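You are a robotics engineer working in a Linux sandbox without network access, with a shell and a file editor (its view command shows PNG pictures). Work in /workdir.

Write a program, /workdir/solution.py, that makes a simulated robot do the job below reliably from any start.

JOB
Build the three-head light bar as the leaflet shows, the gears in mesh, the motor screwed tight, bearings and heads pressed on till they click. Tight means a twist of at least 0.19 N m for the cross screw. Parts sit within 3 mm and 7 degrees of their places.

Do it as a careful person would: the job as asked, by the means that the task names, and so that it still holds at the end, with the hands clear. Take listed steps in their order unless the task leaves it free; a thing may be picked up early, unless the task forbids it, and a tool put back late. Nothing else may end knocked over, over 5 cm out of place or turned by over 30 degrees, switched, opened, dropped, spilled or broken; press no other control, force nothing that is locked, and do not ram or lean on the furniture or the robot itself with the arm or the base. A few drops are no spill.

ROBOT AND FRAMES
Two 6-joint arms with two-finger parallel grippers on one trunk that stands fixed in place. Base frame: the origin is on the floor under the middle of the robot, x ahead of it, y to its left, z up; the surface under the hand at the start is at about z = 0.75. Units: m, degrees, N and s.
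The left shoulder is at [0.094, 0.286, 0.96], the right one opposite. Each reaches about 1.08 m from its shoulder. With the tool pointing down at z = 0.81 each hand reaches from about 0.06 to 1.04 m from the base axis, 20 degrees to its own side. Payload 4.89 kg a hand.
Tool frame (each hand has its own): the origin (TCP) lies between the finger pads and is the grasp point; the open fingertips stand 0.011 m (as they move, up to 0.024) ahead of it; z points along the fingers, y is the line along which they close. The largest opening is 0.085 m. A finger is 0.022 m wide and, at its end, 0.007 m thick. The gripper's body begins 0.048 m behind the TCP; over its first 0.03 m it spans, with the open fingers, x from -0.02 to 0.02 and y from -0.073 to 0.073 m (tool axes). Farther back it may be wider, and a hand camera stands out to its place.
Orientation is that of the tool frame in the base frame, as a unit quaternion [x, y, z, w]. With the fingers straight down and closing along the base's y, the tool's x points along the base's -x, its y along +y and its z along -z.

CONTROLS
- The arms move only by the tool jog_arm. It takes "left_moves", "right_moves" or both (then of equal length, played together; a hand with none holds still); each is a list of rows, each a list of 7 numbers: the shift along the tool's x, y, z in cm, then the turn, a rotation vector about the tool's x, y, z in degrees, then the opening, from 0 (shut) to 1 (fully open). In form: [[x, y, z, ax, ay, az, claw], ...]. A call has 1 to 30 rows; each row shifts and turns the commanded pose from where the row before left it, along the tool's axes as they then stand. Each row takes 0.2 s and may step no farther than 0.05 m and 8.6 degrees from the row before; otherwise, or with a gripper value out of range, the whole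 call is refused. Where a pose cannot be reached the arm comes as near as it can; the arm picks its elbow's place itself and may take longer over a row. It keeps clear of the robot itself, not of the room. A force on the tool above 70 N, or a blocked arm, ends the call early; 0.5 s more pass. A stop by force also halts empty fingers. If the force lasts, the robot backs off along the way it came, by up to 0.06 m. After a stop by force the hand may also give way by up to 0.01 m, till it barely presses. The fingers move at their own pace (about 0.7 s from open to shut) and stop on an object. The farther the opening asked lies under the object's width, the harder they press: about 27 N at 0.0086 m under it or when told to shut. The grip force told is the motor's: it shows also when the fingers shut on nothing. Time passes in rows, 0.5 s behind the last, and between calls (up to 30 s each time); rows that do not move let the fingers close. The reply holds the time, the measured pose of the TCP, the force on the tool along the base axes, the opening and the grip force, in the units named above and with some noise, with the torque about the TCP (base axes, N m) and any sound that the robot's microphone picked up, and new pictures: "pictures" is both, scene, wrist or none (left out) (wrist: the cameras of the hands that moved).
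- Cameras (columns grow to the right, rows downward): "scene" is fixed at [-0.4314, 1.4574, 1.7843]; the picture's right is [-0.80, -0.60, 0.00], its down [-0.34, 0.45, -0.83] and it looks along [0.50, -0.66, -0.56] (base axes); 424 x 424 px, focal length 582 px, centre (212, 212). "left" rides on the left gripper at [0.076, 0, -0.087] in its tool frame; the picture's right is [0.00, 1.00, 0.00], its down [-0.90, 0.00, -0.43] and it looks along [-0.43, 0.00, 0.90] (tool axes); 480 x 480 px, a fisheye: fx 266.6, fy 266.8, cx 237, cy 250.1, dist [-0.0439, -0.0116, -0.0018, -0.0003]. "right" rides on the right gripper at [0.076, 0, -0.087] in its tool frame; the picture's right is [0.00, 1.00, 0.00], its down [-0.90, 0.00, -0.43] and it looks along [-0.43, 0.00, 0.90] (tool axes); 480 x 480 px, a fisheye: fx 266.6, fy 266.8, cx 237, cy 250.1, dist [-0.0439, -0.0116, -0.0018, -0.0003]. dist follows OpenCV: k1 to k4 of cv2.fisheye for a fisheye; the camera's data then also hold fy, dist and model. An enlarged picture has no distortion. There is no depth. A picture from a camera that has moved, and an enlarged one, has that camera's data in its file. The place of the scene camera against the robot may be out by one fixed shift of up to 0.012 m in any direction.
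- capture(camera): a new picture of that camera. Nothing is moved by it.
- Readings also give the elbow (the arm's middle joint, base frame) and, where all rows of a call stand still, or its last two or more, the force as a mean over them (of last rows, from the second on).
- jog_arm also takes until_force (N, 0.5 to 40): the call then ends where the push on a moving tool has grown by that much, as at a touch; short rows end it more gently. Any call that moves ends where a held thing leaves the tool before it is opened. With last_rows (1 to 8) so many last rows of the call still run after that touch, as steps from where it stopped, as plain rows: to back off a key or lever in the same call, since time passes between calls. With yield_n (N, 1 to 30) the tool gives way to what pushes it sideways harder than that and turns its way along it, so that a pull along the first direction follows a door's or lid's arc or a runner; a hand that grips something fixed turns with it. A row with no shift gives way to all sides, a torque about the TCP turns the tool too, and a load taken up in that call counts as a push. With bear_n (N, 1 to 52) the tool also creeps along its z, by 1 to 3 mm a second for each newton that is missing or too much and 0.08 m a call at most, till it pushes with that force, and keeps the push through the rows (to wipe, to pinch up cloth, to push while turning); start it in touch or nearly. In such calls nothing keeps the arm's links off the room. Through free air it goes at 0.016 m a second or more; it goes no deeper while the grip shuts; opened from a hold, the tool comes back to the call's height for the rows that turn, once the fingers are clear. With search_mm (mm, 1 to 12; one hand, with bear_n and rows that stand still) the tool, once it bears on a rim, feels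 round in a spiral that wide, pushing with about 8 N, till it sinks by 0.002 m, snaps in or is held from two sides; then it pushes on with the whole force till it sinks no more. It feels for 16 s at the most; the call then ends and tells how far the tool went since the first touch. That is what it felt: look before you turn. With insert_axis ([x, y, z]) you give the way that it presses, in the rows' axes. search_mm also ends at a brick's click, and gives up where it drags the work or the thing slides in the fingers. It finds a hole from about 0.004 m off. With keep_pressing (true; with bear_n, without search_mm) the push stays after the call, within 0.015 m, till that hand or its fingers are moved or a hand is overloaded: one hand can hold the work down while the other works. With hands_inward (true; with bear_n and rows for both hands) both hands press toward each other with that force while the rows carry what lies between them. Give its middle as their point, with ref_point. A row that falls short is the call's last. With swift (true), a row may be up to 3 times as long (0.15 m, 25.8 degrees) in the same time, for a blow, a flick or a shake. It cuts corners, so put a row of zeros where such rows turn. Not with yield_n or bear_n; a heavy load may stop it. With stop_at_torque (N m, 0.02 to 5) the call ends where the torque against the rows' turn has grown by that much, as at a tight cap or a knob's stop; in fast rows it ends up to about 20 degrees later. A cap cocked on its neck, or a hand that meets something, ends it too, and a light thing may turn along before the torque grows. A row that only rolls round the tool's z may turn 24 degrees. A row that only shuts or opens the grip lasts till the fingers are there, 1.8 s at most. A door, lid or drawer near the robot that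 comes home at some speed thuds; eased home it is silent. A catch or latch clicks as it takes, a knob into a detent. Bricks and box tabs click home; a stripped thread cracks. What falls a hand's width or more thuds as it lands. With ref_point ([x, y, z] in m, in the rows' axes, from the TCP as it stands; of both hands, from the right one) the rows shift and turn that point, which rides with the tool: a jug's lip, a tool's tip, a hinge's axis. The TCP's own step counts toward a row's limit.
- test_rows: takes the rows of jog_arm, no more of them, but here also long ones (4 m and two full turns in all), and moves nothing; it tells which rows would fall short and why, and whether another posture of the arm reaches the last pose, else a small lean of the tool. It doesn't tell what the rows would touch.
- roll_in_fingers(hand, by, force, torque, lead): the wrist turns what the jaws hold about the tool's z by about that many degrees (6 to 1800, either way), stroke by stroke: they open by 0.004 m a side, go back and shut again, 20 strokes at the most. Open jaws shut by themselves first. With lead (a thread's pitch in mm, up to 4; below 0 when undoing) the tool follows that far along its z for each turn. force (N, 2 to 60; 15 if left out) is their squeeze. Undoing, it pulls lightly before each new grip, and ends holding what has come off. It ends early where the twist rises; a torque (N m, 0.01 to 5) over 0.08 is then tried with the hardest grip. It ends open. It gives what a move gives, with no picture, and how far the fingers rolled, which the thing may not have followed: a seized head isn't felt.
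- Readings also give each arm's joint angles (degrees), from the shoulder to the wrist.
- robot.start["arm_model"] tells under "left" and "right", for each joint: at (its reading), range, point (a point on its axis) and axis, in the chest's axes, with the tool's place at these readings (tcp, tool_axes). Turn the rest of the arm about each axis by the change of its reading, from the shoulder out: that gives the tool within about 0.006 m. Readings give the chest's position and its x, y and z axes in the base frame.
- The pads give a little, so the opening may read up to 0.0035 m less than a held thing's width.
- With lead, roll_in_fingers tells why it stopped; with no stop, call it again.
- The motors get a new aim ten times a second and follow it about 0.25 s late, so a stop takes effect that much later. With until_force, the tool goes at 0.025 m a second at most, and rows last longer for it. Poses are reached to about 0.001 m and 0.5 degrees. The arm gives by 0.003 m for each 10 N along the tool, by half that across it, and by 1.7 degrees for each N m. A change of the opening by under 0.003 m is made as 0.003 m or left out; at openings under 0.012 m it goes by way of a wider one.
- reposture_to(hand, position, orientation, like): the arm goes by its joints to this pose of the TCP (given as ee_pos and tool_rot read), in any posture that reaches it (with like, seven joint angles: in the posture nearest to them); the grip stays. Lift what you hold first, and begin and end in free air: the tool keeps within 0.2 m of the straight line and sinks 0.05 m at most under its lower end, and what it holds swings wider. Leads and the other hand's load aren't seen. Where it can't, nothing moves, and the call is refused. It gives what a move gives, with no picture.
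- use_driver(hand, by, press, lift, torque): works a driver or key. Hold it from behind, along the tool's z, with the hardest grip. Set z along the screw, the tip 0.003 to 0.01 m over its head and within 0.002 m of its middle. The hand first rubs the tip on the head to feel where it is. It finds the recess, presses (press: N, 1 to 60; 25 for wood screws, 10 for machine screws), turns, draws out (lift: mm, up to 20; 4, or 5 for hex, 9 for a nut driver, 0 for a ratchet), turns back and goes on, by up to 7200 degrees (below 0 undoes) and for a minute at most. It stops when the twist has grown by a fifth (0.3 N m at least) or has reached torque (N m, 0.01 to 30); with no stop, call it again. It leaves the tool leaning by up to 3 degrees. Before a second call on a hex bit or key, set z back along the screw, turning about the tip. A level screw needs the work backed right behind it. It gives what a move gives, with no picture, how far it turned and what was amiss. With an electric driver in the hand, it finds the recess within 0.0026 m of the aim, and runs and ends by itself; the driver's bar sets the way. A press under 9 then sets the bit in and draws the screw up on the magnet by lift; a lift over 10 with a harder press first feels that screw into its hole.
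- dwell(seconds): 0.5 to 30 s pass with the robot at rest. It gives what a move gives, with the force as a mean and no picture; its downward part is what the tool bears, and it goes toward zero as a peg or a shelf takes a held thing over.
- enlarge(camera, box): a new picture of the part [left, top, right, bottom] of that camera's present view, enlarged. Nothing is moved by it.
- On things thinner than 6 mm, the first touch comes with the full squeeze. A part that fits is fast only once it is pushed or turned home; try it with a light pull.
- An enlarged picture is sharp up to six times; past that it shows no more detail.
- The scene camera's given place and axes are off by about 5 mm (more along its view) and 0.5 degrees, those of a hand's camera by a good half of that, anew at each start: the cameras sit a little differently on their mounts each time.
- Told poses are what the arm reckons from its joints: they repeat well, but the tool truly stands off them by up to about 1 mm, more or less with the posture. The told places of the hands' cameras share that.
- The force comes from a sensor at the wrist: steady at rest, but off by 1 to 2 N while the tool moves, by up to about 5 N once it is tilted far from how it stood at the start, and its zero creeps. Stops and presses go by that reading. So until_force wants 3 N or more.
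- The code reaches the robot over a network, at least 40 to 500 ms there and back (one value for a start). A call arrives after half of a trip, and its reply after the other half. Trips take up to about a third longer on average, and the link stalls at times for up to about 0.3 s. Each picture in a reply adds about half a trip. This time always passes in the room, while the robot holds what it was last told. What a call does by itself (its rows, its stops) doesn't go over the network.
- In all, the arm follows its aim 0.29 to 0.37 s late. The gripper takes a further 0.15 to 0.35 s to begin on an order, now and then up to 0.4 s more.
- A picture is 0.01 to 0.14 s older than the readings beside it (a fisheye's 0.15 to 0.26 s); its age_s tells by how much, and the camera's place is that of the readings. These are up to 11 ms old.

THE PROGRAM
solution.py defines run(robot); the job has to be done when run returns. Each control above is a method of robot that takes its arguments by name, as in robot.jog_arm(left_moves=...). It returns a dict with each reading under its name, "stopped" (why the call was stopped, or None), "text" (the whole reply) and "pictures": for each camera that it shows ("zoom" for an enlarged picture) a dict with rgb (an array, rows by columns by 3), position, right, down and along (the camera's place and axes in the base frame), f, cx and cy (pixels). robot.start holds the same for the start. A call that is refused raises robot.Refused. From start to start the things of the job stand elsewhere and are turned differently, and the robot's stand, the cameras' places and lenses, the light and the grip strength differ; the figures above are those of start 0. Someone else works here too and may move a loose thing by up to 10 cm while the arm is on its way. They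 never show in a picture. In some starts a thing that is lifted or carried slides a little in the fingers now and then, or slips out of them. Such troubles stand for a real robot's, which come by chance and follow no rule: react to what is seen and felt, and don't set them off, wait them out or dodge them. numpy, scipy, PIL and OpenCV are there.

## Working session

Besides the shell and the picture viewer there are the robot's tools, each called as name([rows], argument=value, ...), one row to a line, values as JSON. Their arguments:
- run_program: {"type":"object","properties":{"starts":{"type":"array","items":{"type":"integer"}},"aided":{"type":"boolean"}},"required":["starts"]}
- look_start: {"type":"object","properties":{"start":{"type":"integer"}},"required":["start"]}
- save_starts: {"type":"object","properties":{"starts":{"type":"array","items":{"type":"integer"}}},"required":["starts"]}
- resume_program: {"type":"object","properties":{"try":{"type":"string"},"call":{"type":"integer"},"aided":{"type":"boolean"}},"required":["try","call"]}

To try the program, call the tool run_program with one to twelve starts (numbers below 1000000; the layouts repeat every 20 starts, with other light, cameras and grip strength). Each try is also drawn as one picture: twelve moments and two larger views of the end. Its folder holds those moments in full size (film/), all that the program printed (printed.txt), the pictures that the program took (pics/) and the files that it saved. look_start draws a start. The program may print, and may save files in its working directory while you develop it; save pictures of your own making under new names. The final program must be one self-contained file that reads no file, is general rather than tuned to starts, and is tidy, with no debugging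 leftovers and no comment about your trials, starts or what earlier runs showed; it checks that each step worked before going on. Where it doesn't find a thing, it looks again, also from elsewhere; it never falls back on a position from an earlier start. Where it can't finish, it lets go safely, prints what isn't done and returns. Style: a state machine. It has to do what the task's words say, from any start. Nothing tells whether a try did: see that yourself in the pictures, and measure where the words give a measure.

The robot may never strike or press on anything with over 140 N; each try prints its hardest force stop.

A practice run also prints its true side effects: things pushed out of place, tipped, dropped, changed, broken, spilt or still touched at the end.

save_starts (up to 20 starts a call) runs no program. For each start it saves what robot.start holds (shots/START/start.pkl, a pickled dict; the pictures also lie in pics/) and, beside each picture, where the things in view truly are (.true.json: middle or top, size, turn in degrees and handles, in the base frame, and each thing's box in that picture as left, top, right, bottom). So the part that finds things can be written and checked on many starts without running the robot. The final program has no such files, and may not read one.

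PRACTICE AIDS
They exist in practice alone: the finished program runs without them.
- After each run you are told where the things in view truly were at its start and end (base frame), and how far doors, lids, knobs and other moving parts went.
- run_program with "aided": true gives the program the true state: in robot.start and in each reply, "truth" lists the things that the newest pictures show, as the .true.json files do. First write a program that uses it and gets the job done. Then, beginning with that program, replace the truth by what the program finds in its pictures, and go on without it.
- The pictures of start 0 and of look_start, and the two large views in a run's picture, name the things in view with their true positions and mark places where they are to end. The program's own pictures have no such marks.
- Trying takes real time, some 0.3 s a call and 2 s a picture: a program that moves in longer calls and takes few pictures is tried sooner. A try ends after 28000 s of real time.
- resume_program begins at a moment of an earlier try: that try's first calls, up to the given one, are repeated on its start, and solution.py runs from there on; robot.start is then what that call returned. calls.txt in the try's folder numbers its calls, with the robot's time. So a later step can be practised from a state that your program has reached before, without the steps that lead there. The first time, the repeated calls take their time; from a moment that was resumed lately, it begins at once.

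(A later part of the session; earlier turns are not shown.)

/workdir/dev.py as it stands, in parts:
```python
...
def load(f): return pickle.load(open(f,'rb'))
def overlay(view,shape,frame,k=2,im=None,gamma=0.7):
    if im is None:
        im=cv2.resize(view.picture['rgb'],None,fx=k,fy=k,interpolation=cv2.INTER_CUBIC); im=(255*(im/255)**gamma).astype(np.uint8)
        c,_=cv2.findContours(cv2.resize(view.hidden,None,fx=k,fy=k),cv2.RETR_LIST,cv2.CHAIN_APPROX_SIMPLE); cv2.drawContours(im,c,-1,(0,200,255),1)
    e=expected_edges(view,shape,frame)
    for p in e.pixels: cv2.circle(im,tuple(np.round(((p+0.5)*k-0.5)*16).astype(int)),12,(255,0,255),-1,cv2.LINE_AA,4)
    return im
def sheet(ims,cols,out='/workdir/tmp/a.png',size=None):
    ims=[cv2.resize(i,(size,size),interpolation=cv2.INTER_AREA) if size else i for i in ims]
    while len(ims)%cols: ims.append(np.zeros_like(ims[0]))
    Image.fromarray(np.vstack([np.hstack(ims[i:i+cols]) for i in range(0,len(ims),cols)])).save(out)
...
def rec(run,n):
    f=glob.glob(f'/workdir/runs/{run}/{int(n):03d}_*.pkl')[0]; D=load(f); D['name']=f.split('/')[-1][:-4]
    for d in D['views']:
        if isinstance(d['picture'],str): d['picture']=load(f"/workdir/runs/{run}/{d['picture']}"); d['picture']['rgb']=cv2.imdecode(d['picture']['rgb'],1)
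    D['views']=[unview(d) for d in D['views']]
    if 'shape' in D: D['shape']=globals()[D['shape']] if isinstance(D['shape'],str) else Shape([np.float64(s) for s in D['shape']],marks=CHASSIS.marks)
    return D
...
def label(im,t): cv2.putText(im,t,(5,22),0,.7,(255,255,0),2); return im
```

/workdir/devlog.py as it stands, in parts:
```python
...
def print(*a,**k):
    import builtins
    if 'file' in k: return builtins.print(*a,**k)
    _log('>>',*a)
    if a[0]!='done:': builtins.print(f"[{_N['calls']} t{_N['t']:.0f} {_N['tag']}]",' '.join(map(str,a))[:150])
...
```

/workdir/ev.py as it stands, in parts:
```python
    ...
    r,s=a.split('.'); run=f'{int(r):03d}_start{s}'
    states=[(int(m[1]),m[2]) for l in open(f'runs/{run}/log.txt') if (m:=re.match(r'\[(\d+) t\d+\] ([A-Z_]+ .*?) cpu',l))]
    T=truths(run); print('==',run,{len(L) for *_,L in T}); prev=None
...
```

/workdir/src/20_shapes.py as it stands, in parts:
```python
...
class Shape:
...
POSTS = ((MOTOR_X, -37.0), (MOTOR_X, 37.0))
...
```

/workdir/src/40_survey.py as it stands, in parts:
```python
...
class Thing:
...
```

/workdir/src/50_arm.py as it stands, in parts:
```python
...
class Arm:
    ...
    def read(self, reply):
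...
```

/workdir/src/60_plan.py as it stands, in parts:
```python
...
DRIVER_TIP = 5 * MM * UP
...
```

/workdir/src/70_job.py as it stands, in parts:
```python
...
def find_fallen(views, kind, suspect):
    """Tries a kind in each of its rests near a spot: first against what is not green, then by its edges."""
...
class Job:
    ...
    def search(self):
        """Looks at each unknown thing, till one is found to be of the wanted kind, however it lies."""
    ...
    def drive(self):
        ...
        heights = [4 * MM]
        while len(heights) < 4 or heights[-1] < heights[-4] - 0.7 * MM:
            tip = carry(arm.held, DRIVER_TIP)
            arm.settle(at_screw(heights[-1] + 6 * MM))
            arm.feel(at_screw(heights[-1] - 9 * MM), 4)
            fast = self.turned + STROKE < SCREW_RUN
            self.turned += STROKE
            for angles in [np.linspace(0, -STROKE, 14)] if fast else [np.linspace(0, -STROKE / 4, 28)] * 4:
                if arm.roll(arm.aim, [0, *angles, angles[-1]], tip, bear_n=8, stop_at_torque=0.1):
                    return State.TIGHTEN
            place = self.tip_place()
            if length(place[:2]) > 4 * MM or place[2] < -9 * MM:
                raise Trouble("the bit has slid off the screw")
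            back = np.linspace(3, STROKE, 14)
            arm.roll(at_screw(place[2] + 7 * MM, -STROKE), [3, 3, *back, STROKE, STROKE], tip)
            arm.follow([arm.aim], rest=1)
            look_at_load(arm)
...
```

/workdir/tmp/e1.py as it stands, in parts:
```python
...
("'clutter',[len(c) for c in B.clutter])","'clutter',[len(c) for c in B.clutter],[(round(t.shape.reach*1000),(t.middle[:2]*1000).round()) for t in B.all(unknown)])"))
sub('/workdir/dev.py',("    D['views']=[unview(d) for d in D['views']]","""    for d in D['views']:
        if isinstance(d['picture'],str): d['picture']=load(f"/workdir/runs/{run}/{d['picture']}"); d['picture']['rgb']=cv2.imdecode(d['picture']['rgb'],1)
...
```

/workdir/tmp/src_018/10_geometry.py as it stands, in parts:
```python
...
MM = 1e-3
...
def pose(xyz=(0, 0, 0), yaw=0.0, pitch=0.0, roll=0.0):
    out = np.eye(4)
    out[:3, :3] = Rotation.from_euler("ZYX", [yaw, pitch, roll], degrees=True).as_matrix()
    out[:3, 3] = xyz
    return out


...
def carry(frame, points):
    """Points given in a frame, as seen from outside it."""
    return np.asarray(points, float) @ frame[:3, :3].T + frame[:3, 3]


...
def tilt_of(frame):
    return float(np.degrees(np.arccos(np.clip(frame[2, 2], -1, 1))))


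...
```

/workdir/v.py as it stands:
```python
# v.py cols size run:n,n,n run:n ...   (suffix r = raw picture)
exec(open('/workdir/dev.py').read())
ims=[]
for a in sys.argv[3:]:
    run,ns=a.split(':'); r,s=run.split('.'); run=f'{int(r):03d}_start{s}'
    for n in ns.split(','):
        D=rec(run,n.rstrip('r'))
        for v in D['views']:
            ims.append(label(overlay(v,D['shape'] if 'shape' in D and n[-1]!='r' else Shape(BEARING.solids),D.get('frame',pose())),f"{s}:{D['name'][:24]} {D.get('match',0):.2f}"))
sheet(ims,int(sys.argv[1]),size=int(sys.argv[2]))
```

```bash
cd /workdir && cat > tmp/t41.py <<'EOF'
exec(open('/workdir/dev.py').read())
import re
for run in sys.argv[1:]:
    held=None; group=[]; site=None
    for l in open(f'runs/{run}/log.txt'):
        if 'DRIVE screw' in l: k=int(l.split('screw ')[1][0])-1; print(l.strip())
        if ' fit ' in l and 'DRIVER' in l:
            group.append(l)
            continue
        if len(group)==6:
            f=[max(g,key=lambda l:float(re.search(r' m(\S+)',l)[1])) for g in (group[:3],group[3:])]
            m=[float(re.search(r' m(\S+)',l)[1]) for l in f]; f=f[m[1]>m[0]+.12]
            held=load(glob.glob(f"runs/{run}/{re.search(r'fit (\d+)',f)[1]}_*")[0])['frame']
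        group=[]
        if ' fit ' in l and ' work ' in l: work=load(glob.glob(f"runs/{run}/{re.search(r'fit (\d+)',l)[1]}_*")[0])['frame']
        if 'stop_at_torque' in l:
            v=[np.array(x.replace(',',' ').split(),float) for x in re.findall(r'\[([-\d., ]+)\]',l)]
            H=pose(v[0]/1000,*v[3]); top=carry(work,np.array([*POSTS[k],68.1])*MM)
            print(l.split(']')[0],'yaw',v[3][0],'tip',((carry(H@held,DRIVER_TIP)-top)*1000).round(1),'F from T',(np.array([-v[2][1],v[2][0]])/.165).round(1),'tip in hand',(carry(held,DRIVER_TIP)*1000).round(1))
EOF
python3 tmp/t41.py 019_start19 019_start21
```

```text
[165 t374] DRIVE screw 1 tight cpu33
[173 t398 yaw -94.7 tip [ 0.1 -1.1  1.4] F from T [-0.1 -1.1] tip in hand [   0.8    0.5 -164.7]
[181 t416 yaw -94.5 tip [-0.5 -1.3  0.8] F from T [-1.3 -1.6] tip in hand [   1.3   -0.3 -164.6]
[187 t430 yaw -94.6 tip [-0.9 -1.3  0. ] F from T [-2.7 -0.8] tip in hand [   1.    -0.6 -164.8]
[193 t444 yaw -94.2 tip [-0.7 -1.1 -0.9] F from T [-2.  -0.8] tip in hand [   1.4   -0.3 -164.7]
[201 t461 yaw -94.5 tip [-0.4  0.7  1.4] F from T [-1.   0.2] tip in hand [   1.4   -0.4 -164.7]
[205 t470] DRIVE screw 1 tight cpu33
[216 t503 yaw -94.5 tip [-0.1 -0.5 -5.7] F from T [-2.1 -1. ] tip in hand [   0.8    0.3 -164.8]
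[224 t523 yaw 108.2 tip [-0.3  1.2 -2.8] F from T [-2.1  0.2] tip in hand [   1.5   -0.3 -160.9]
[225 t530 yaw 40.9 tip [ 0.6  0.1 -3. ] F from T [-1.4 -0.5] tip in hand [   1.5   -0.3 -160.9]
[226 t537 yaw -27.1 tip [ 0.3 -0.8 -3.1] F from T [-1.2 -1.2] tip in hand [   1.5   -0.3 -160.9]
[227 t544 yaw -94.6 tip [-0.7 -1.5 -3.4] F from T [-1.9 -1.2] tip in hand [   1.5   -0.3 -160.9]
[235 t564 yaw 108.0 tip [-0.3  0.6 -3.4] F from T [-1.6  0.8] tip in hand [   1.7   -0.1 -160.7]
[236 t570 yaw 40.4 tip [ 0.4  0.4 -3.7] F from T [-0.8  0. ] tip in hand [   1.7   -0.1 -160.7]
[237 t578 yaw -26.6 tip [ 0.4 -0.6 -3.8] F from T [-1.2 -0.5] tip in hand [   1.7   -0.1 -160.7]
[238 t584 yaw -94.3 tip [-0.7 -1.4 -4.1] F from T [-1.7 -1. ] tip in hand [   1.7   -0.1 -160.7]
[246 t604 yaw 114.0 tip [-0.3  0.5 -4.1] F from T [-0.2 -0.5] tip in hand [   2.    -0.2 -160.7]
[252 t613] DRIVE screw 2 tight cpu34
[263 t645 yaw -97.5 tip [-0.4 -0.7  1.1] F from T [-1.3 -0.8] tip in hand [   2.2    0.2 -160.6]
[271 t662 yaw -97.9 tip [-1.3 -1.5  1. ] F from T [-1.9 -1.6] tip in hand [   3.4   -0.7 -160.2]
[277 t676 yaw -97.7 tip [-1.1 -1.5 -0. ] F from T [-1.9 -1.3] tip in hand [   3.    -0.6 -160.4]
[285 t694 yaw -98.0 tip [-0.7 -1.8 -0.8] F from T [-2.  -2.6] tip in hand [   3.3   -0.1 -160.3]
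[292 t710 yaw -97.9 tip [-1.1 -1.9 -0.4] F from T [-2.  -1.5] tip in hand [   3.2   -0.5 -160.3]
[300 t727 yaw -97.9 tip [-0.6  0.2  1. ] F from T [-1.4 -0.2] tip in hand [   3.3   -0.4 -160.2]
[304 t736] DRIVE screw 2 tight cpu35
[314 t769 yaw 104.8 tip [-0.6  0.7 -2.2] F from T [-1.  -0.1] tip in hand [   2.7    0.4 -160.4]
[315 t776 yaw 37.2 tip [ 0.3  0.7 -2.4] F from T [-0.2  0.1] tip in hand [   2.7    0.4 -160.4]
[316 t783 yaw -30.5 tip [ 0.6 -0.1 -2.7] F from T [ 0.2 -0.5] tip in hand [   2.7    0.4 -160.4]
[317 t790 yaw -97.5 tip [-0.2 -1.  -2.8] F from T [-0.2 -1. ] tip in hand [   2.7    0.4 -160.4]
[325 t810 yaw 104.4 tip [ 0.1  1.1 -2.8] F from T [-1.8  0.2] tip in hand [   3.2   -0.6 -160.3]
[326 t817 yaw 36.9 tip [ 1.1  0.2 -2.8] F from T [-1.2 -0.7] tip in hand [   3.2   -0.6 -160.3]
[327 t824 yaw -30.5 tip [ 0.9 -1.1 -3.2] F from T [-1.4 -1.8] tip in hand [   3.2   -0.6 -160.3]
[328 t831 yaw -98.0 tip [-0.3 -1.4 -3.2] F from T [-2.1 -1.6] tip in hand [   3.2   -0.6 -160.3]
[336 t851 yaw 104.5 tip [ 0.2  1.5 -3.5] F from T [-0.8  1. ] tip in hand [   3.6   -0.7 -160.1]
[337 t854 yaw 83.2 tip [ 0.6  1.4 -3.4] F from T [-0.5  0.3] tip in hand [   3.6   -0.7 -160.1]
[172 t356] DRIVE screw 1 tight cpu34
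[181 t378 yaw -143.9 tip [-0.1 -0.2  0.5] F from T [-0.8  1.5] tip in hand [  -1.2    0.2 -164.7]
[187 t391 yaw -143.7 tip [ 0.2 -0.4 -0.3] F from T [-0.5 -0.4] tip in hand [  -1.2    0.3 -164.9]
[195 t406 yaw -144.0 tip [-0.7 -0.7 -0.9] F from T [-1.6  0.2] tip in hand [  -0.6    0.4 -164.7]
[203 t422 yaw -144.1 tip [ 0.   0.  -1.7] F from T [-1.   0.1] tip in hand [  -1.    -0.2 -164.8]
[211 t438 yaw -144.3 tip [-0.7 -0.1 -2.3] F from T [-1.1  0.1] tip in hand [  -0.4    0.2 -164.6]
[219 t454 yaw -143.8 tip [-0.3 -0.1 -3.1] F from T [-0.5  0.1] tip in hand [  -0.2   -0.2 -164.6]
[225 t470 yaw 58.6 tip [ 0.2  0.3 -3.4] F from T [-0.9  0.5] tip in hand [  -0.3    0.5 -164.7]
[226 t476 yaw -8.9 tip [ 0.8  0.5 -3.6] F from T [-0.5  0.1] tip in hand [  -0.3    0.5 -164.7]
[227 t483 yaw -76.5 tip [ 0.7  0.1 -3.9] F from T [-0.2  0.8] tip in hand [  -0.3    0.5 -164.7]
[228 t490 yaw -144.0 tip [ 0.4 -0.  -3.9] F from T [-1.6 -0.1] tip in hand [  -0.3    0.5 -164.7]
[234 t505 yaw 58.8 tip [ 0.4  0.7 -4.1] F from T [0.1 0.4] tip in hand [   0.3    0.3 -164.5]
[235 t512 yaw -9.1 tip [ 0.7  0.  -4.4] F from T [0.8 0.1] tip in hand [   0.3    0.3 -164.5]
[236 t518 yaw -76.2 tip [ 0.7 -0.3 -4.6] F from T [-0.2  0. ] tip in hand [   0.3    0.3 -164.5]
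[237 t525 yaw -143.6 tip [-0.1 -0.2 -4.8] F from T [-1.2  0. ] tip in hand [   0.3    0.3 -164.5]
[245 t539 yaw 114.3 tip [ 0.1 -0.4 -4.8] F from T [ 0.1 -0.4] tip in hand [   0.8    0.3 -164.4]
[252 t548] DRIVE screw 2 tight cpu35
[263 t576 yaw -142.5 tip [-0.8 -0.4  1.3] F from T [-2.1 -0.2] tip in hand [   2.     0.1 -164. ]
[269 t589 yaw -142.2 tip [-0.2 -0.1  0.1] F from T [-1.5  0.1] tip in hand [   2.2   -0.2 -164.1]
[277 t605 yaw -142.4 tip [-0.4  0.  -0.3] F from T [-1.  -0.2] tip in hand [   2.7   -0.2 -164. ]
[285 t621 yaw -142.6 tip [-0.3 -0.1 -1.6] F from T [-1.6  0.5] tip in hand [   2.6   -0.2 -164.1]
[293 t636 yaw -142.6 tip [-0.2  0.  -2. ] F from T [-0.7  0.1] tip in hand [   2.9   -0.3 -164.1]
[299 t649 yaw -142.4 tip [-0.4  0.  -2.8] F from T [-1.3  0.8] tip in hand [   2.8   -0.3 -164.1]
[307 t668 yaw 59.9 tip [ 0.6  0.4 -3.2] F from T [-0.4  0.2] tip in hand [   3.    -0.2 -164.1]
[308 t675 yaw -7.3 tip [ 0.5  0.2 -3.1] F from T [ 0.4 -0.3] tip in hand [   3.    -0.2 -164.1]
[309 t681 yaw -74.9 tip [ 0.1 -0.5 -3.4] F from T [-0.9 -0.4] tip in hand [   3.    -0.2 -164.1]
[310 t688 yaw -142.6 tip [-0.3 -0.4 -3.7] F from T [-1.   0.1] tip in hand [   3.    -0.2 -164.1]
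[318 t706 yaw 60.0 tip [ 0.7  0.4 -3.7] F from T [-1.  -0.1] tip in hand [   3.2    0.  -164. ]
[319 t713 yaw -7.3 tip [ 0.6  0.1 -3.9] F from T [ 0.3 -0.1] tip in hand [   3.2    0.  -164. ]
[320 t720 yaw -74.7 tip [ 0.  -0.4 -4.1] F from T [-0.7 -0.8] tip in hand [   3.2    0.  -164. ]
[321 t727 yaw -142.6 tip [-0.  -0.5 -4.1] F from T [-1.3 -1.1] tip in hand [   3.2    0.  -164. ]
[327 t740 yaw 85.4 tip [ 0.6  0.4 -4.3] F from T [ 0.1 -1. ] tip in hand [   3.6   -0.1 -163.9]
```

```bash
cd /workdir && awk '/STOW/{f=1} f' runs/019_start19/log.txt | cut -c1-200 | sed 's/the commanded pose.*//; s/inhand.*//' | grep -v DRIVER | head -70; cat ev.py; python3 ev.py 19.19
```

```text
[353 t878] STOW driver back in its stand cpu36
[356 t883]     fit 175 STAND m0.99 d [0.75 0.21 0.08] r [-0.01 -0.    0.21] at [ 708.1 -226.   750.1] 
[360 t895]     {'until_force': 5} [ 706.5 -225.6  915.4] F [0.2, -0.8, 1.0] w 0.0268 stopped in row 25 (right hand): TOUCH
[362 t900] >> done: driver back in its stand
[362 t900] CHOOSE end block 1 cpu37
[362 t900] FETCH end block 1 cpu37 left final_grasp merit5.2 yaw48 tilt15
[367 t914]     fit 176 BLOCK m0.51 d [ 0.28 -0.08  0.06] r [ 0.07 -0.   -0.28] at [686.  175.3 750. ] 
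[370 t923]     {'until_force': 6} [711.5 203.5 795.8] F [-0.3, 0.9, -0.2] w 0.0324
[372 t926] ALIGN end block 1 cpu37
[373 t928]     {} [668.5 206.3 905.3] F [0.2, 0.1, -0.9] w 0.0 stopped in row 6 (left hand): the held thing left the tool
[373 t928] >> align: the left arm stopped: stopped in row 6 (left hand): the held thing left the tool; 
[373 t928] RECOVER end block 1 cpu37
[375 t932] SURVEY end block 1 cpu37
[412 t1007]     bench 177 17 + 5 clutter [4750, 2790] []
[412 t1007] CHOOSE end block 1 cpu48
[412 t1007] FETCH end block 1 cpu48 left final_grasp merit5.2 yaw47 tilt15
[415 t1030]     fit 178 BLOCK m0.51 d [ 0.04 -0.02 -0.01] r [ 0.13 -0.   -0.47] at [734.1 223.5 750. ] 
[419 t1040]     {'until_force': 6} [760.3 250.9 794.5] F [-0.3, 0.7, -0.5] w 0.0324
[421 t1043] ALIGN end block 1 cpu48
[423 t1047]     fit 179 BLOCK m0.54 d [ 0.    0.27 -0.03] r [-0.01 -0.02 -0.05] at [-24.9   0.3 -53. ] 
[423 t1047]     fit 180 BLOCK m0.97 d [-0.07  0.29  0.6 ] r [-0.17  0.08 -0.06] at [-25.    0.2 -54.2] 
[424 t1047]     fit 181 work m0.97 d [0.87 0.72 0.14] r [ 0.01 -0.   -0.06] at [554.3  16.4 749.8] 
[424 t1047] SEAT end block 1 cpu48
[425 t1049]     {} [586.6 190.8 833.3] F [0.76, 0.29, -0.77] w 0.0 stopped in row 4 (left hand): the held thing left the tool
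[425 t1049] >> seat: the left arm stopped: stopped in row 4 (left hand): the held thing left the tool; 
[425 t1049] RECOVER end block 1 cpu48
[427 t1054] SURVEY end block 1 cpu48
[464 t1129]     bench 182 17 + 5 clutter [4507, 3367] [(60, array([548., 221.]))]
[464 t1129] CHOOSE end block 1 cpu59
[464 t1129] INSPECT end block 1 cpu59
[472 t1165]     fit 183 BLOCK m0.20 d [ 0.94  0.78 -0.31] r [ 4.11 -0.94 -1.78] at [546.6 191.9 753.5] 
[472 t1165] CHOOSE end block 1 cpu61
[472 t1165] FETCH end block 1 cpu61 left final_grasp merit4.7 yaw21 tilt15
[474 t1172]     fit 184 BLOCK m0.51 d [ 0.34 -0.07  0.08] r [ 0.01  0.   -0.04] at [713.7  72.9 750. ] 
[478 t1182]     {'until_force': 6} [748.6  86.5 794.4] F [0.9, 0.2, -0.3] w 0.0324
[480 t1185] ALIGN end block 1 cpu62
[482 t1189]     fit 185 BLOCK m0.54 d [ 0.1  -0.08 -0.03] r [ 0.   -0.02 -0.06] at [-24.5  -0.1 -52.9] 
[482 t1189]     fit 186 BLOCK m0.83 d [ 0.31 -0.12 -0.26] r [ 0.08  0.18 -0.1 ] at [-24.7  -0.1 -53.9] 
[483 t1189]     fit 187 work m0.97 d [-0.33  0.07 -0.03] r [ 0.   -0.   -0.01] at [553.9  16.5 749.8] 
[483 t1189] SEAT end block 1 cpu62
[487 t1199]     {'until_force': 5} [585.4 191.  808.9] F [0.7, -0.1, 0.8] w 0.02 stopped in row 16 (left hand): TOUCH
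[488 t1200] PRESS end block 1 cpu62
[492 t1208]     {'until_force': 4} [585.  190.8 819.9] F [1.0, 0.1, 0.2] w 0.0116 stopped in row 9 (left hand): TOUCH
[494 t1212] CHECK end block 1 cpu62
[495 t1212]     fit 188 BLOCK m0.97 d [-0.24 -0.42  0.19] r [ 0.05 -0.02 -0.05] at [547.7 189.4 757.1] 
[495 t1212] >> done: end block 1
[495 t1212] CHOOSE end block 2 cpu62
[495 t1212] SEARCH end block 2 cpu62
[501 t1230]     fit 189 BLOCK m0.19 d [-0.61 -2.04 -1.  ] r [-1.98 -4.78  0.37] at [546.3 222.4 749.1] 
[501 t1230]     fit 190 BLOCK m0.19 d [-0.61 -2.04 -1.  ] r [-1.98 -4.78  0.37] at [546.3 222.4 749.1] 
[501 t1230]     fit 191 BLOCK m0.07 d [-0.25 -1.91 -0.01] r [-0.24 -0.46 -0.76] at [546.1 221.2 750. ] 
[501 t1230]     fit 192 BLOCK m0.08 d [-0.13 -2.16  0.17] r [-0.17  0.62 -3.45] at [546.4 217.6 750.2] 
[501 t1230]     fit 193 BLOCK m0.01 d [-0.   -0.14  0.  ] r [ 0.15 -0.07 -0.63] at [552.2 213.8 802. ] 
[501 t1230]     fit 194 BLOCK m0.00 d [-0.02  0.23  0.  ] r [-0.18 -0.02  0.26] at [522.3 213.7 801.9] 
[501 t1230]     fit 195 BLOCK m0.02 d [ 0.37  0.41 -0.02] r [-0.04 -0.56  0.52] at [550.8 211.1 801.9] 
[501 t1230]     fit 196 BLOCK m0.01 d [0.02 0.11 0.01] r [-0.09  0.07  0.04] at [548.9 217.1 802. ] 
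[501 t1230]     fit 197 BLOCK m0.22 d [ 0.27 -0.34  0.46] r [-0.11 -0.13  0.36] at [547.7 232.6 760.5] 
[501 t1230]     fit 198 BLOCK m0.13 d [1.46 0.73 0.1 ] r [-0.09 -0.18 -0.47] at [549.7 229.5 760.2] 
[501 t1230]     fit 199 BLOCK m0.22 d [ 0.27 -0.34  0.46] r [-0.11 -0.13  0.36] at [547.9 195.6 760.4] 
[501 t1230]     fit 200 BLOCK m0.04 d [-0.11 -0.19  0.04] r [-0.3   0.06  1.57] at [537.6 220.6 760. ] 
[501 t1230]     fit 201 BLOCK m0.19 d [-0.61 -2.04 -1.  ] r [-1.98 -4.78  0.37] at [546.3 219.1 785.9] 
[501 t1230]     fit 202 BLOCK m0.12 d [ 0.62  0.19 -0.01] r [ 0.44 -0.6  -0.69] at [547.4 220.9 787. ] 
[501 t1230]     fit 203 BLOCK m0.20 d [ 0.49  0.63 -1.04] r [-2.   -4.72  0.35] at [546.8 219.1 785.9] 
[501 t1230]     fit 204 BLOCK m0.03 d [-0.65 -1.37 -0.01] r [-0.26  0.21 -0.93] at [545.6 213.6 787. ] 
[501 t1230] >> search: no end block is in sight
[501 t1230] RECOVER end block 2 cpu63
[502 t1234] SURVEY end block 2 cpu63
[539 t1310]     bench 205 16 + 6 clutter [4814, 2849] [(57, array([ 560., -155.]))]
[539 t1310] CHOOSE end block 2 cpu74
[539 t1310] SEARCH end block 2 cpu74
# ev.py run... : things that moved on the bench without being held, tilts
exec(open('/workdir/dev.py').read())
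import re
for a in sys.argv[1:]:
    r,s=a.split('.'); run=f'{int(r):03d}_start{s}'
    states=[(int(m[1]),m[2]) for l in open(f'runs/{run}/log.txt') if (m:=re.match(r'\[(\d+) t\d+\] ([A-Z_]+ .*?) cpu',l))]
    T=truths(run); print('==',run,{len(L) for *_,L in T}); prev=None
    for c,t,n,L in T:
        if prev and len(L)==len(prev):
            for x,y in zip(prev,L):
                d=length(np.subtract(x['centre'],y['centre']))
                if x['name']==y['name'] and ((d>.0025 and y['foot_top_z'][0]<.7565) or abs(x['tilt']-y['tilt'])>5):
                    print(c,round(t),[s for k,s in states if k<c][-1],'|',x['name'],x['centre'],'->',y['centre'],'yaw',x['yaw'],y['yaw'],'tilt',x['tilt'],y['tilt'])
        prev=L
== 019_start19 {16}
373 928 ALIGN end block 1 | end block [0.685, 0.174, 0.798] -> [0.733, 0.222, 0.768] yaw 138.0 136.0 tilt 0 0
425 1049 SEAT end block 1 | end block [0.545, 0.213, 0.816] -> [0.547, 0.22, 0.76] yaw 92.0 -90.0 tilt 0 90
```

```bash
cd /workdir && python3 v.py 3 640 19.19:178,179,180,197r
```

```text
(no output)
```

View /workdir/tmp/a.png

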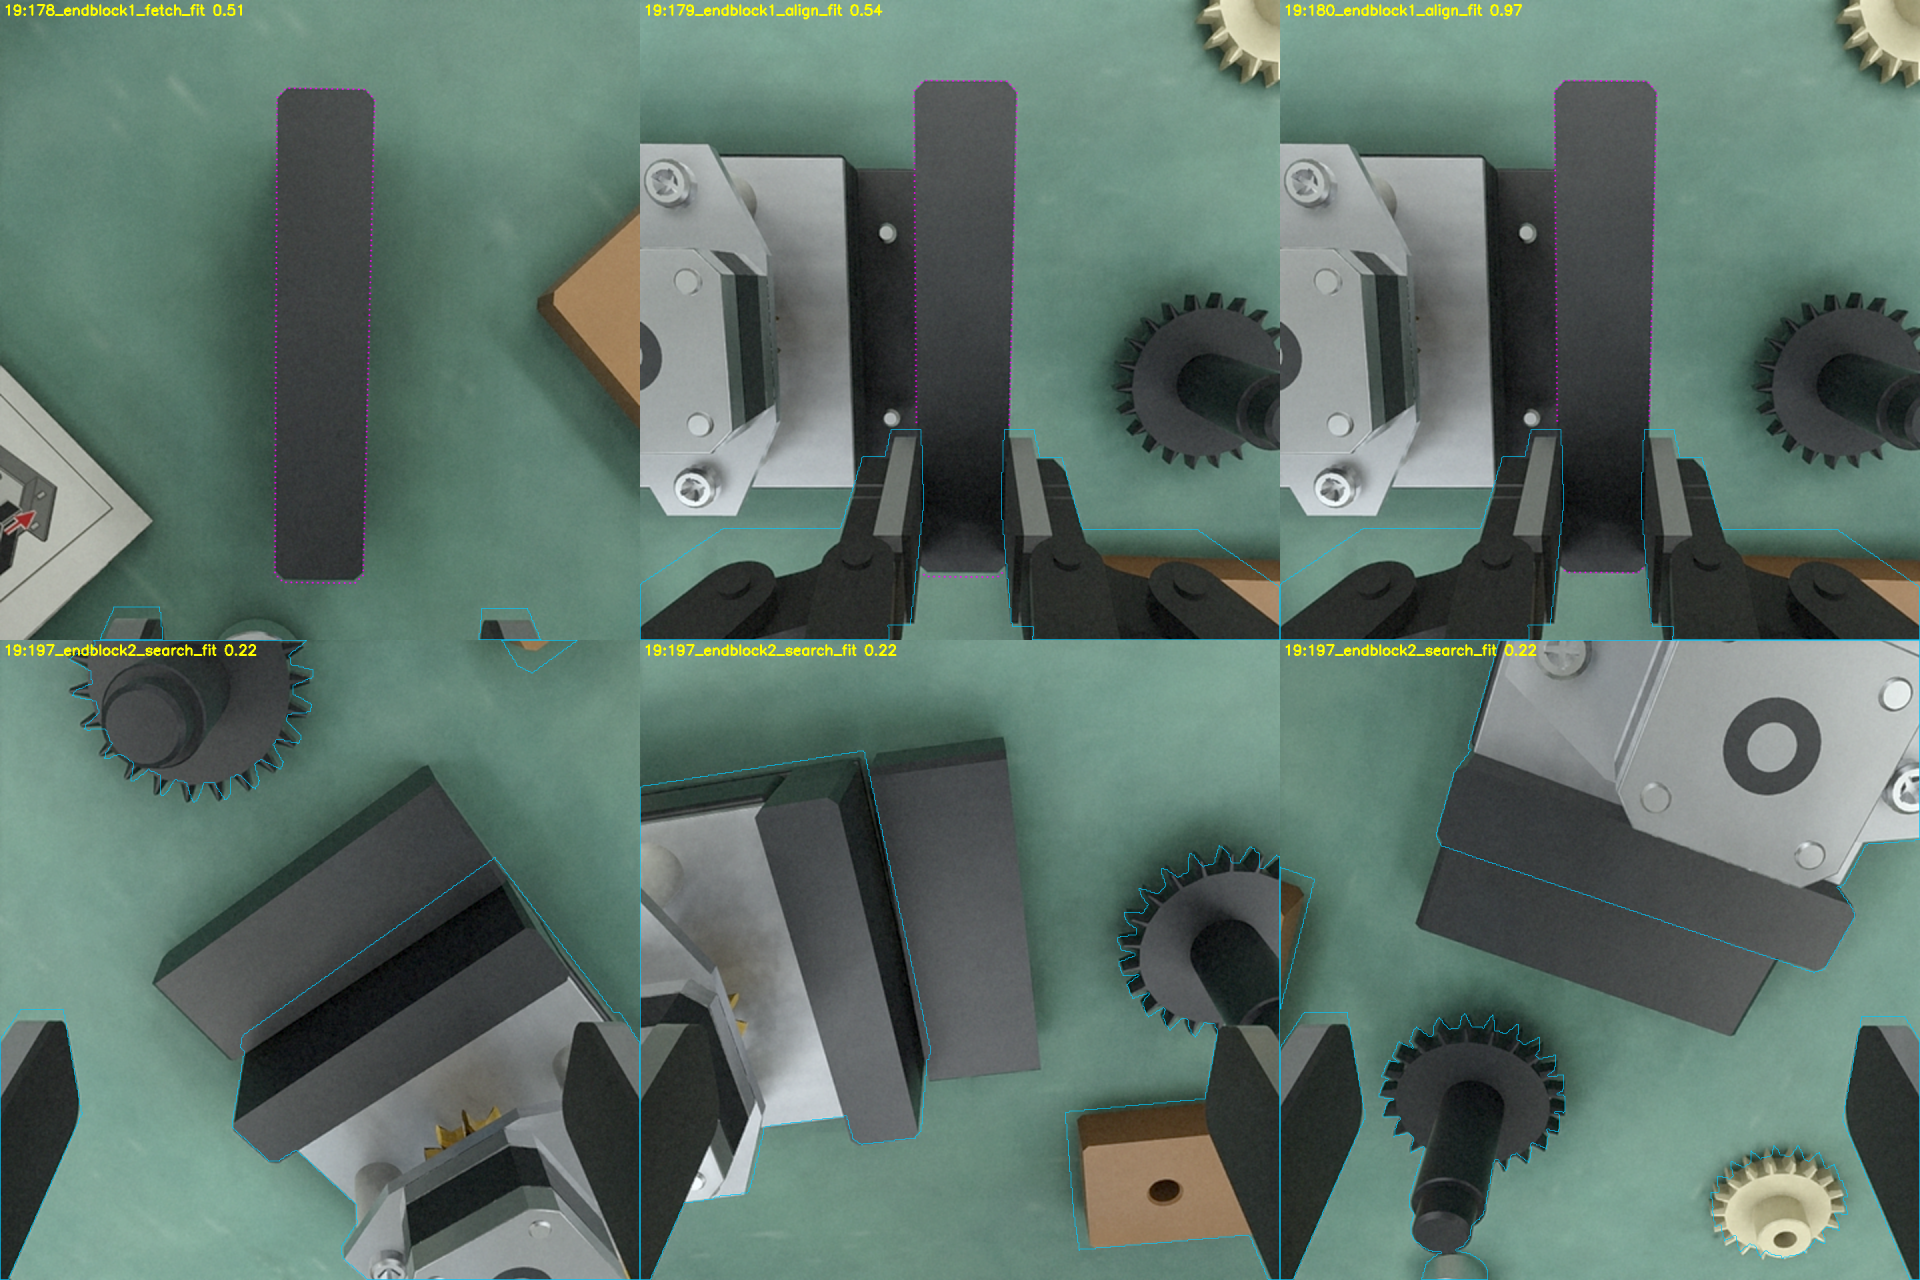

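```bash
cd /workdir && grep -H ">>.*left the tool" runs/01[689]_*/log.txt | cut -c1-110; for f in runs/01[689]_*/log.txt; do grep -B12 ">>.*left the tool" $f | grep -E "ALIGN|FETCH|SEAT|DRIVE|left the tool" | cut -c1-140| sed "s|^|${f:5:11} |"; done | grep -v ">>"; python3 - <<'EOF'
import json,glob,collections
S=collections.defaultdict(set)
for f in glob.glob('/workdir/shots/*/pics/*.true.json')+glob.glob('/workdir/shots/*/*.true.json'):
    d=json.load(open(f)); L=d if isinstance(d,list) else d.get('things',d)
    for t in L: S[t['name']].add(tuple(t['size']))
for k,v in S.items(): print(k,len(v),sorted(v)[:4])
EOF
```

```text
runs/016_start13/log.txt:[66 t161] >> align: the left arm stopped: stopped in row 4 (left hand): the held thin
runs/018_start14/log.txt:[611 t1508] >> align: the left arm stopped: stopped in row 1 (left hand): the held th
runs/018_start15/log.txt:[89 t208] >> fetch: the left arm stopped: stopped in row 3 (left hand): the held thin
runs/018_start15/log.txt:[402 t862] >> fetch: the left arm stopped: stopped in row 3 (left hand): the held thi
runs/018_start19/log.txt:[134 t330] >> align: the left arm stopped: stopped in row 8 (left hand): the held thi
runs/019_start0/log.txt:[103 t267] >> scatter the left arm stopped: stopped in row 3 (left hand): the held thi
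runs/019_start19/log.txt:[373 t928] >> align: the left arm stopped: stopped in row 6 (left hand): the held thi
runs/019_start19/log.txt:[425 t1049] >> seat: the left arm stopped: stopped in row 4 (left hand): the held thi
016_start13 [56 t133] FETCH bearing 1 cpu19 left final room6.0 yaw30 tilt0
016_start13 [65 t159] ALIGN bearing 1 cpu20
016_start13 [66 t161]     {} [528.2 441.1 878.3] F [0.3, 0.1, 0.4] w 0.0 stopped in row 4 (left hand): the held thing left the tool
018_start14 [601 t1475] FETCH end block 2 cpu78 left final room6.0 yaw-0 tilt15
018_start14 [610 t1507] ALIGN end block 2 cpu79
018_start14 [611 t1508]     {} [572.4 -93.7 830.9] F [-1.9, 0.3, 0.3] w 0.0 stopped in row 1 (left hand): the held thing left the tool
018_start15 [81 t192] FETCH bearing 2 cpu29 left final room6.0 yaw-0 tilt0
018_start15 [89 t208]     {} [423.2 378.  808.5] F [0.2, 0.1, -0.3] w 0.0 stopped in row 3 (left hand): the held thing left the tool
018_start15 [387 t831] SEAT sleeve 2 cpu70
018_start15 [393 t843] FETCH motor 1 cpu71 left PASS room6.0 yaw31 tilt15
018_start15 [402 t862]     {} [269.6 338.6 826.2] F [-1.8, 0.8, -0.1] w 0.0316 stopped in row 3 (left hand): the held thing left the tool
018_start19 [127 t303] FETCH bearing 2 cpu41 left final room6.0 yaw-20 tilt0
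018_start19 [133 t328] ALIGN bearing 2 cpu41
018_start19 [134 t330]     {} [691.9 149.3 868.4] F [0.5, 0.4, -0.8] w 0.0 stopped in row 8 (left hand): the held thing left the tool
019_start0/ [84 t223] FETCH head 1 cpu29 left final_grasp merit6.0 yaw50 tilt0
019_start0/ [95 t250] FETCH end block 1 cpu30 left final_grasp merit4.9 yaw-147 tilt15
019_start0/ [103 t267]     {} [686.3 269.4 824.5] F [0.2, 0.4, -0.8] w 0.0 stopped in row 3 (left hand): the held thing left the tool
019_start19 [355 t883]     fit 172 DRIVER m0.98 d [-0.03 -0.03  0.04] r [-0.17  0.17  0.33] at [   3.6   -0.6 -165.1] inhand [   3.6   -0.6 -165.1]
019_start19 [355 t883]     fit 173 DRIVER m0.89 d [ 0.05 -0.03 -0.03] r [-0.2   0.22  1.15] at [   3.5   -0.7 -165.2] inhand [   3.5   -0.7 -165.2]
019_start19 [355 t883]     fit 174 DRIVER m0.78 d [ 0.06 -0.03 -0.03] r [-0.17  0.22 -0.23] at [   3.5   -0.7 -165.2] inhand [   3.5   -0.7 -165.2]
019_start19 [362 t900] FETCH end block 1 cpu37 left final_grasp merit5.2 yaw48 tilt15
019_start19 [372 t926] ALIGN end block 1 cpu37
019_start19 [373 t928]     {} [668.5 206.3 905.3] F [0.2, 0.1, -0.9] w 0.0 stopped in row 6 (left hand): the held thing left the tool
019_start19 [412 t1007] FETCH end block 1 cpu48 left final_grasp merit5.2 yaw47 tilt15
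019_start19 [421 t1043] ALIGN end block 1 cpu48
019_start19 [424 t1047] SEAT end block 1 cpu48
019_start19 [425 t1049]     {} [586.6 190.8 833.3] F [0.76, 0.29, -0.77] w 0.0 stopped in row 4 (left hand): the held thing left the tool
short bar chassis 1 [(0.368, 0.104, 0.067)]
geared spindle 1 [(0.061, 0.061, 0.07)]
idler gear 1 [(0.05, 0.051, 0.02)]
motor sleeve 1 [(0.016, 0.016, 0.027)]
end block 1 [(0.02, 0.104, 0.036)]
drive motor 1 [(0.042, 0.092, 0.045)]
ball bearing 1 [(0.026, 0.026, 0.012)]
beam head 1 [(0.046, 0.046, 0.04)]
```

```bash
cd /workdir && cat > tmp/t42.py <<'EOF'
import glob,re,pickle,numpy as np,sys,collections
from scipy.spatial.transform import Rotation
np.set_printoptions(precision=1,suppress=True)
tot=collections.Counter()
for run in sorted(sum((glob.glob(f'/workdir/runs/{int(a):03d}_*') for a in sys.argv[1:]),[])):
    out=[]; state=''; fits=[]
    def flush():
        if len(fits)>=2:
            D=[pickle.load(open(glob.glob(f'{run}/{n}_*')[0],'rb')) for n in fits]; b=max(D,key=lambda d:d['match']); tot[b['shape']]+=1
            rel=b['frame']@np.linalg.inv(D[0]['prior']); d=rel[:3,3]*1000; r=Rotation.from_matrix(rel[:3,:3]).as_rotvec(degrees=True)
            if abs(d[2])>1.8 or abs(r[1])>2: out.append(f"{b['shape']} dz{d[2]:.1f} p{r[1]:.1f} m{b['match']:.2f}")
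    for l in open(run+'/log.txt'):
        if m:=re.match(r'\[\d+ t\d+\] ([A-Z_]+) ',l): flush(); fits=[]; state=m[1]
        if state in('ALIGN',) and (m:=re.search(r'fit (\d+) ([A-Z]+) ',l)) and m[2]!='CHASSIS': fits.append(m[1])
        if '>>' in l and 'left the tool' in l: out.append('OUT')
    print(run[-12:],out)
print(tot)
EOF
python3 tmp/t42.py 16 18 19
```

```text
/016_start10 ['SPINDLE dz6.2 p0.6 m0.72', 'SCREW dz22.8 p0.0 m0.79', 'SCREW dz16.4 p0.2 m0.83', 'HEAD dz-3.0 p-0.3 m0.73', 'BLOCK dz3.0 p0.0 m0.63']
/016_start11 ['BEARING dz4.3 p0.4 m0.78', 'SPINDLE dz2.9 p0.3 m0.85', 'SPINDLE dz2.3 p0.3 m0.69', 'IDLER dz-4.4 p-0.5 m0.80', 'SLEEVE dz5.7 p0.6 m0.54']
/016_start12 ['SPINDLE dz6.8 p0.3 m0.69', 'SLEEVE dz3.2 p0.2 m0.59', 'SCREW dz-13.3 p0.1 m0.79', 'SCREW dz7.3 p0.2 m0.86', 'BLOCK dz5.0 p0.6 m0.44']
/016_start13 ['OUT', 'BEARING dz2.7 p0.3 m0.81', 'SPINDLE dz-2.5 p-0.5 m0.68', 'SPINDLE dz2.9 p0.3 m0.77', 'SLEEVE dz3.4 p0.5 m0.55', 'SCREW dz3.0 p0.2 m0.86']
/018_start14 ['SPINDLE dz-8.7 p-1.3 m0.90', 'OUT', 'BLOCK dz-2.3 p-0.0 m0.06']
/018_start15 ['OUT', 'OUT']
/018_start16 []
/018_start17 ['SLEEVE dz3.6 p-1.1 m0.95']
/018_start18 ['SPINDLE dz-12.7 p0.2 m0.86']
/018_start19 ['OUT']
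/018_start20 []
/018_start21 []
s/019_start0 ['OUT']
/019_start19 ['OUT', 'OUT']
s/019_start2 []
/019_start21 []
Counter({'BEARING': 36, 'SPINDLE': 36, 'SLEEVE': 26, 'SCREW': 25, 'IDLER': 22, 'HEAD': 21, 'BLOCK': 20, 'MOTOR': 13})
```

```bash
cd /workdir
cat > tmp/t43.py <<'EOF'
exec(open('/workdir/dev.py').read())
ims=[]
for run,n,kind in [('019_start0',16,driver),('019_start0',17,screw),('019_start0',18,sleeve),('019_start0',19,head),('019_start0',21,spindle),('019_start2',10,spindle)]:
    D=rec(run,n); t0=time.time(); f=find_fallen(D['views'],kind,Thing(unknown,D['frame'],Shape(D['solids'])))
    print(kind.name,f'{f.match:.2f} tilt {tilt_of(f.frame):.0f}',carry(f.frame,kind.shape.middle)*1000,f'{time.time()-t0:.1f}s')
    ims+=[label(overlay(v,kind.shape,f.frame),f'{kind.name} {f.match:.2f}') for v in D['views']]
sheet(ims,6,size=330)
EOF
python3 tmp/t43.py
```

```text
driver 0.02 tilt 88 [ 728.051 -313.837  763.976] 0.7s
screw 0.56 tilt 78 [ 487.004 -207.065  754.231] 0.8s
sleeve 0.84 tilt 90 [ 714.01  -180.943  758.518] 0.6s
head 0.67 tilt 90 [430.773 -89.485 773.37 ] 1.0s
spindle 0.83 tilt 20 [755.652 810.334 784.603] 5.2s
spindle 0.85 tilt 20 [478.161 469.086 784.186] 5.2s
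```

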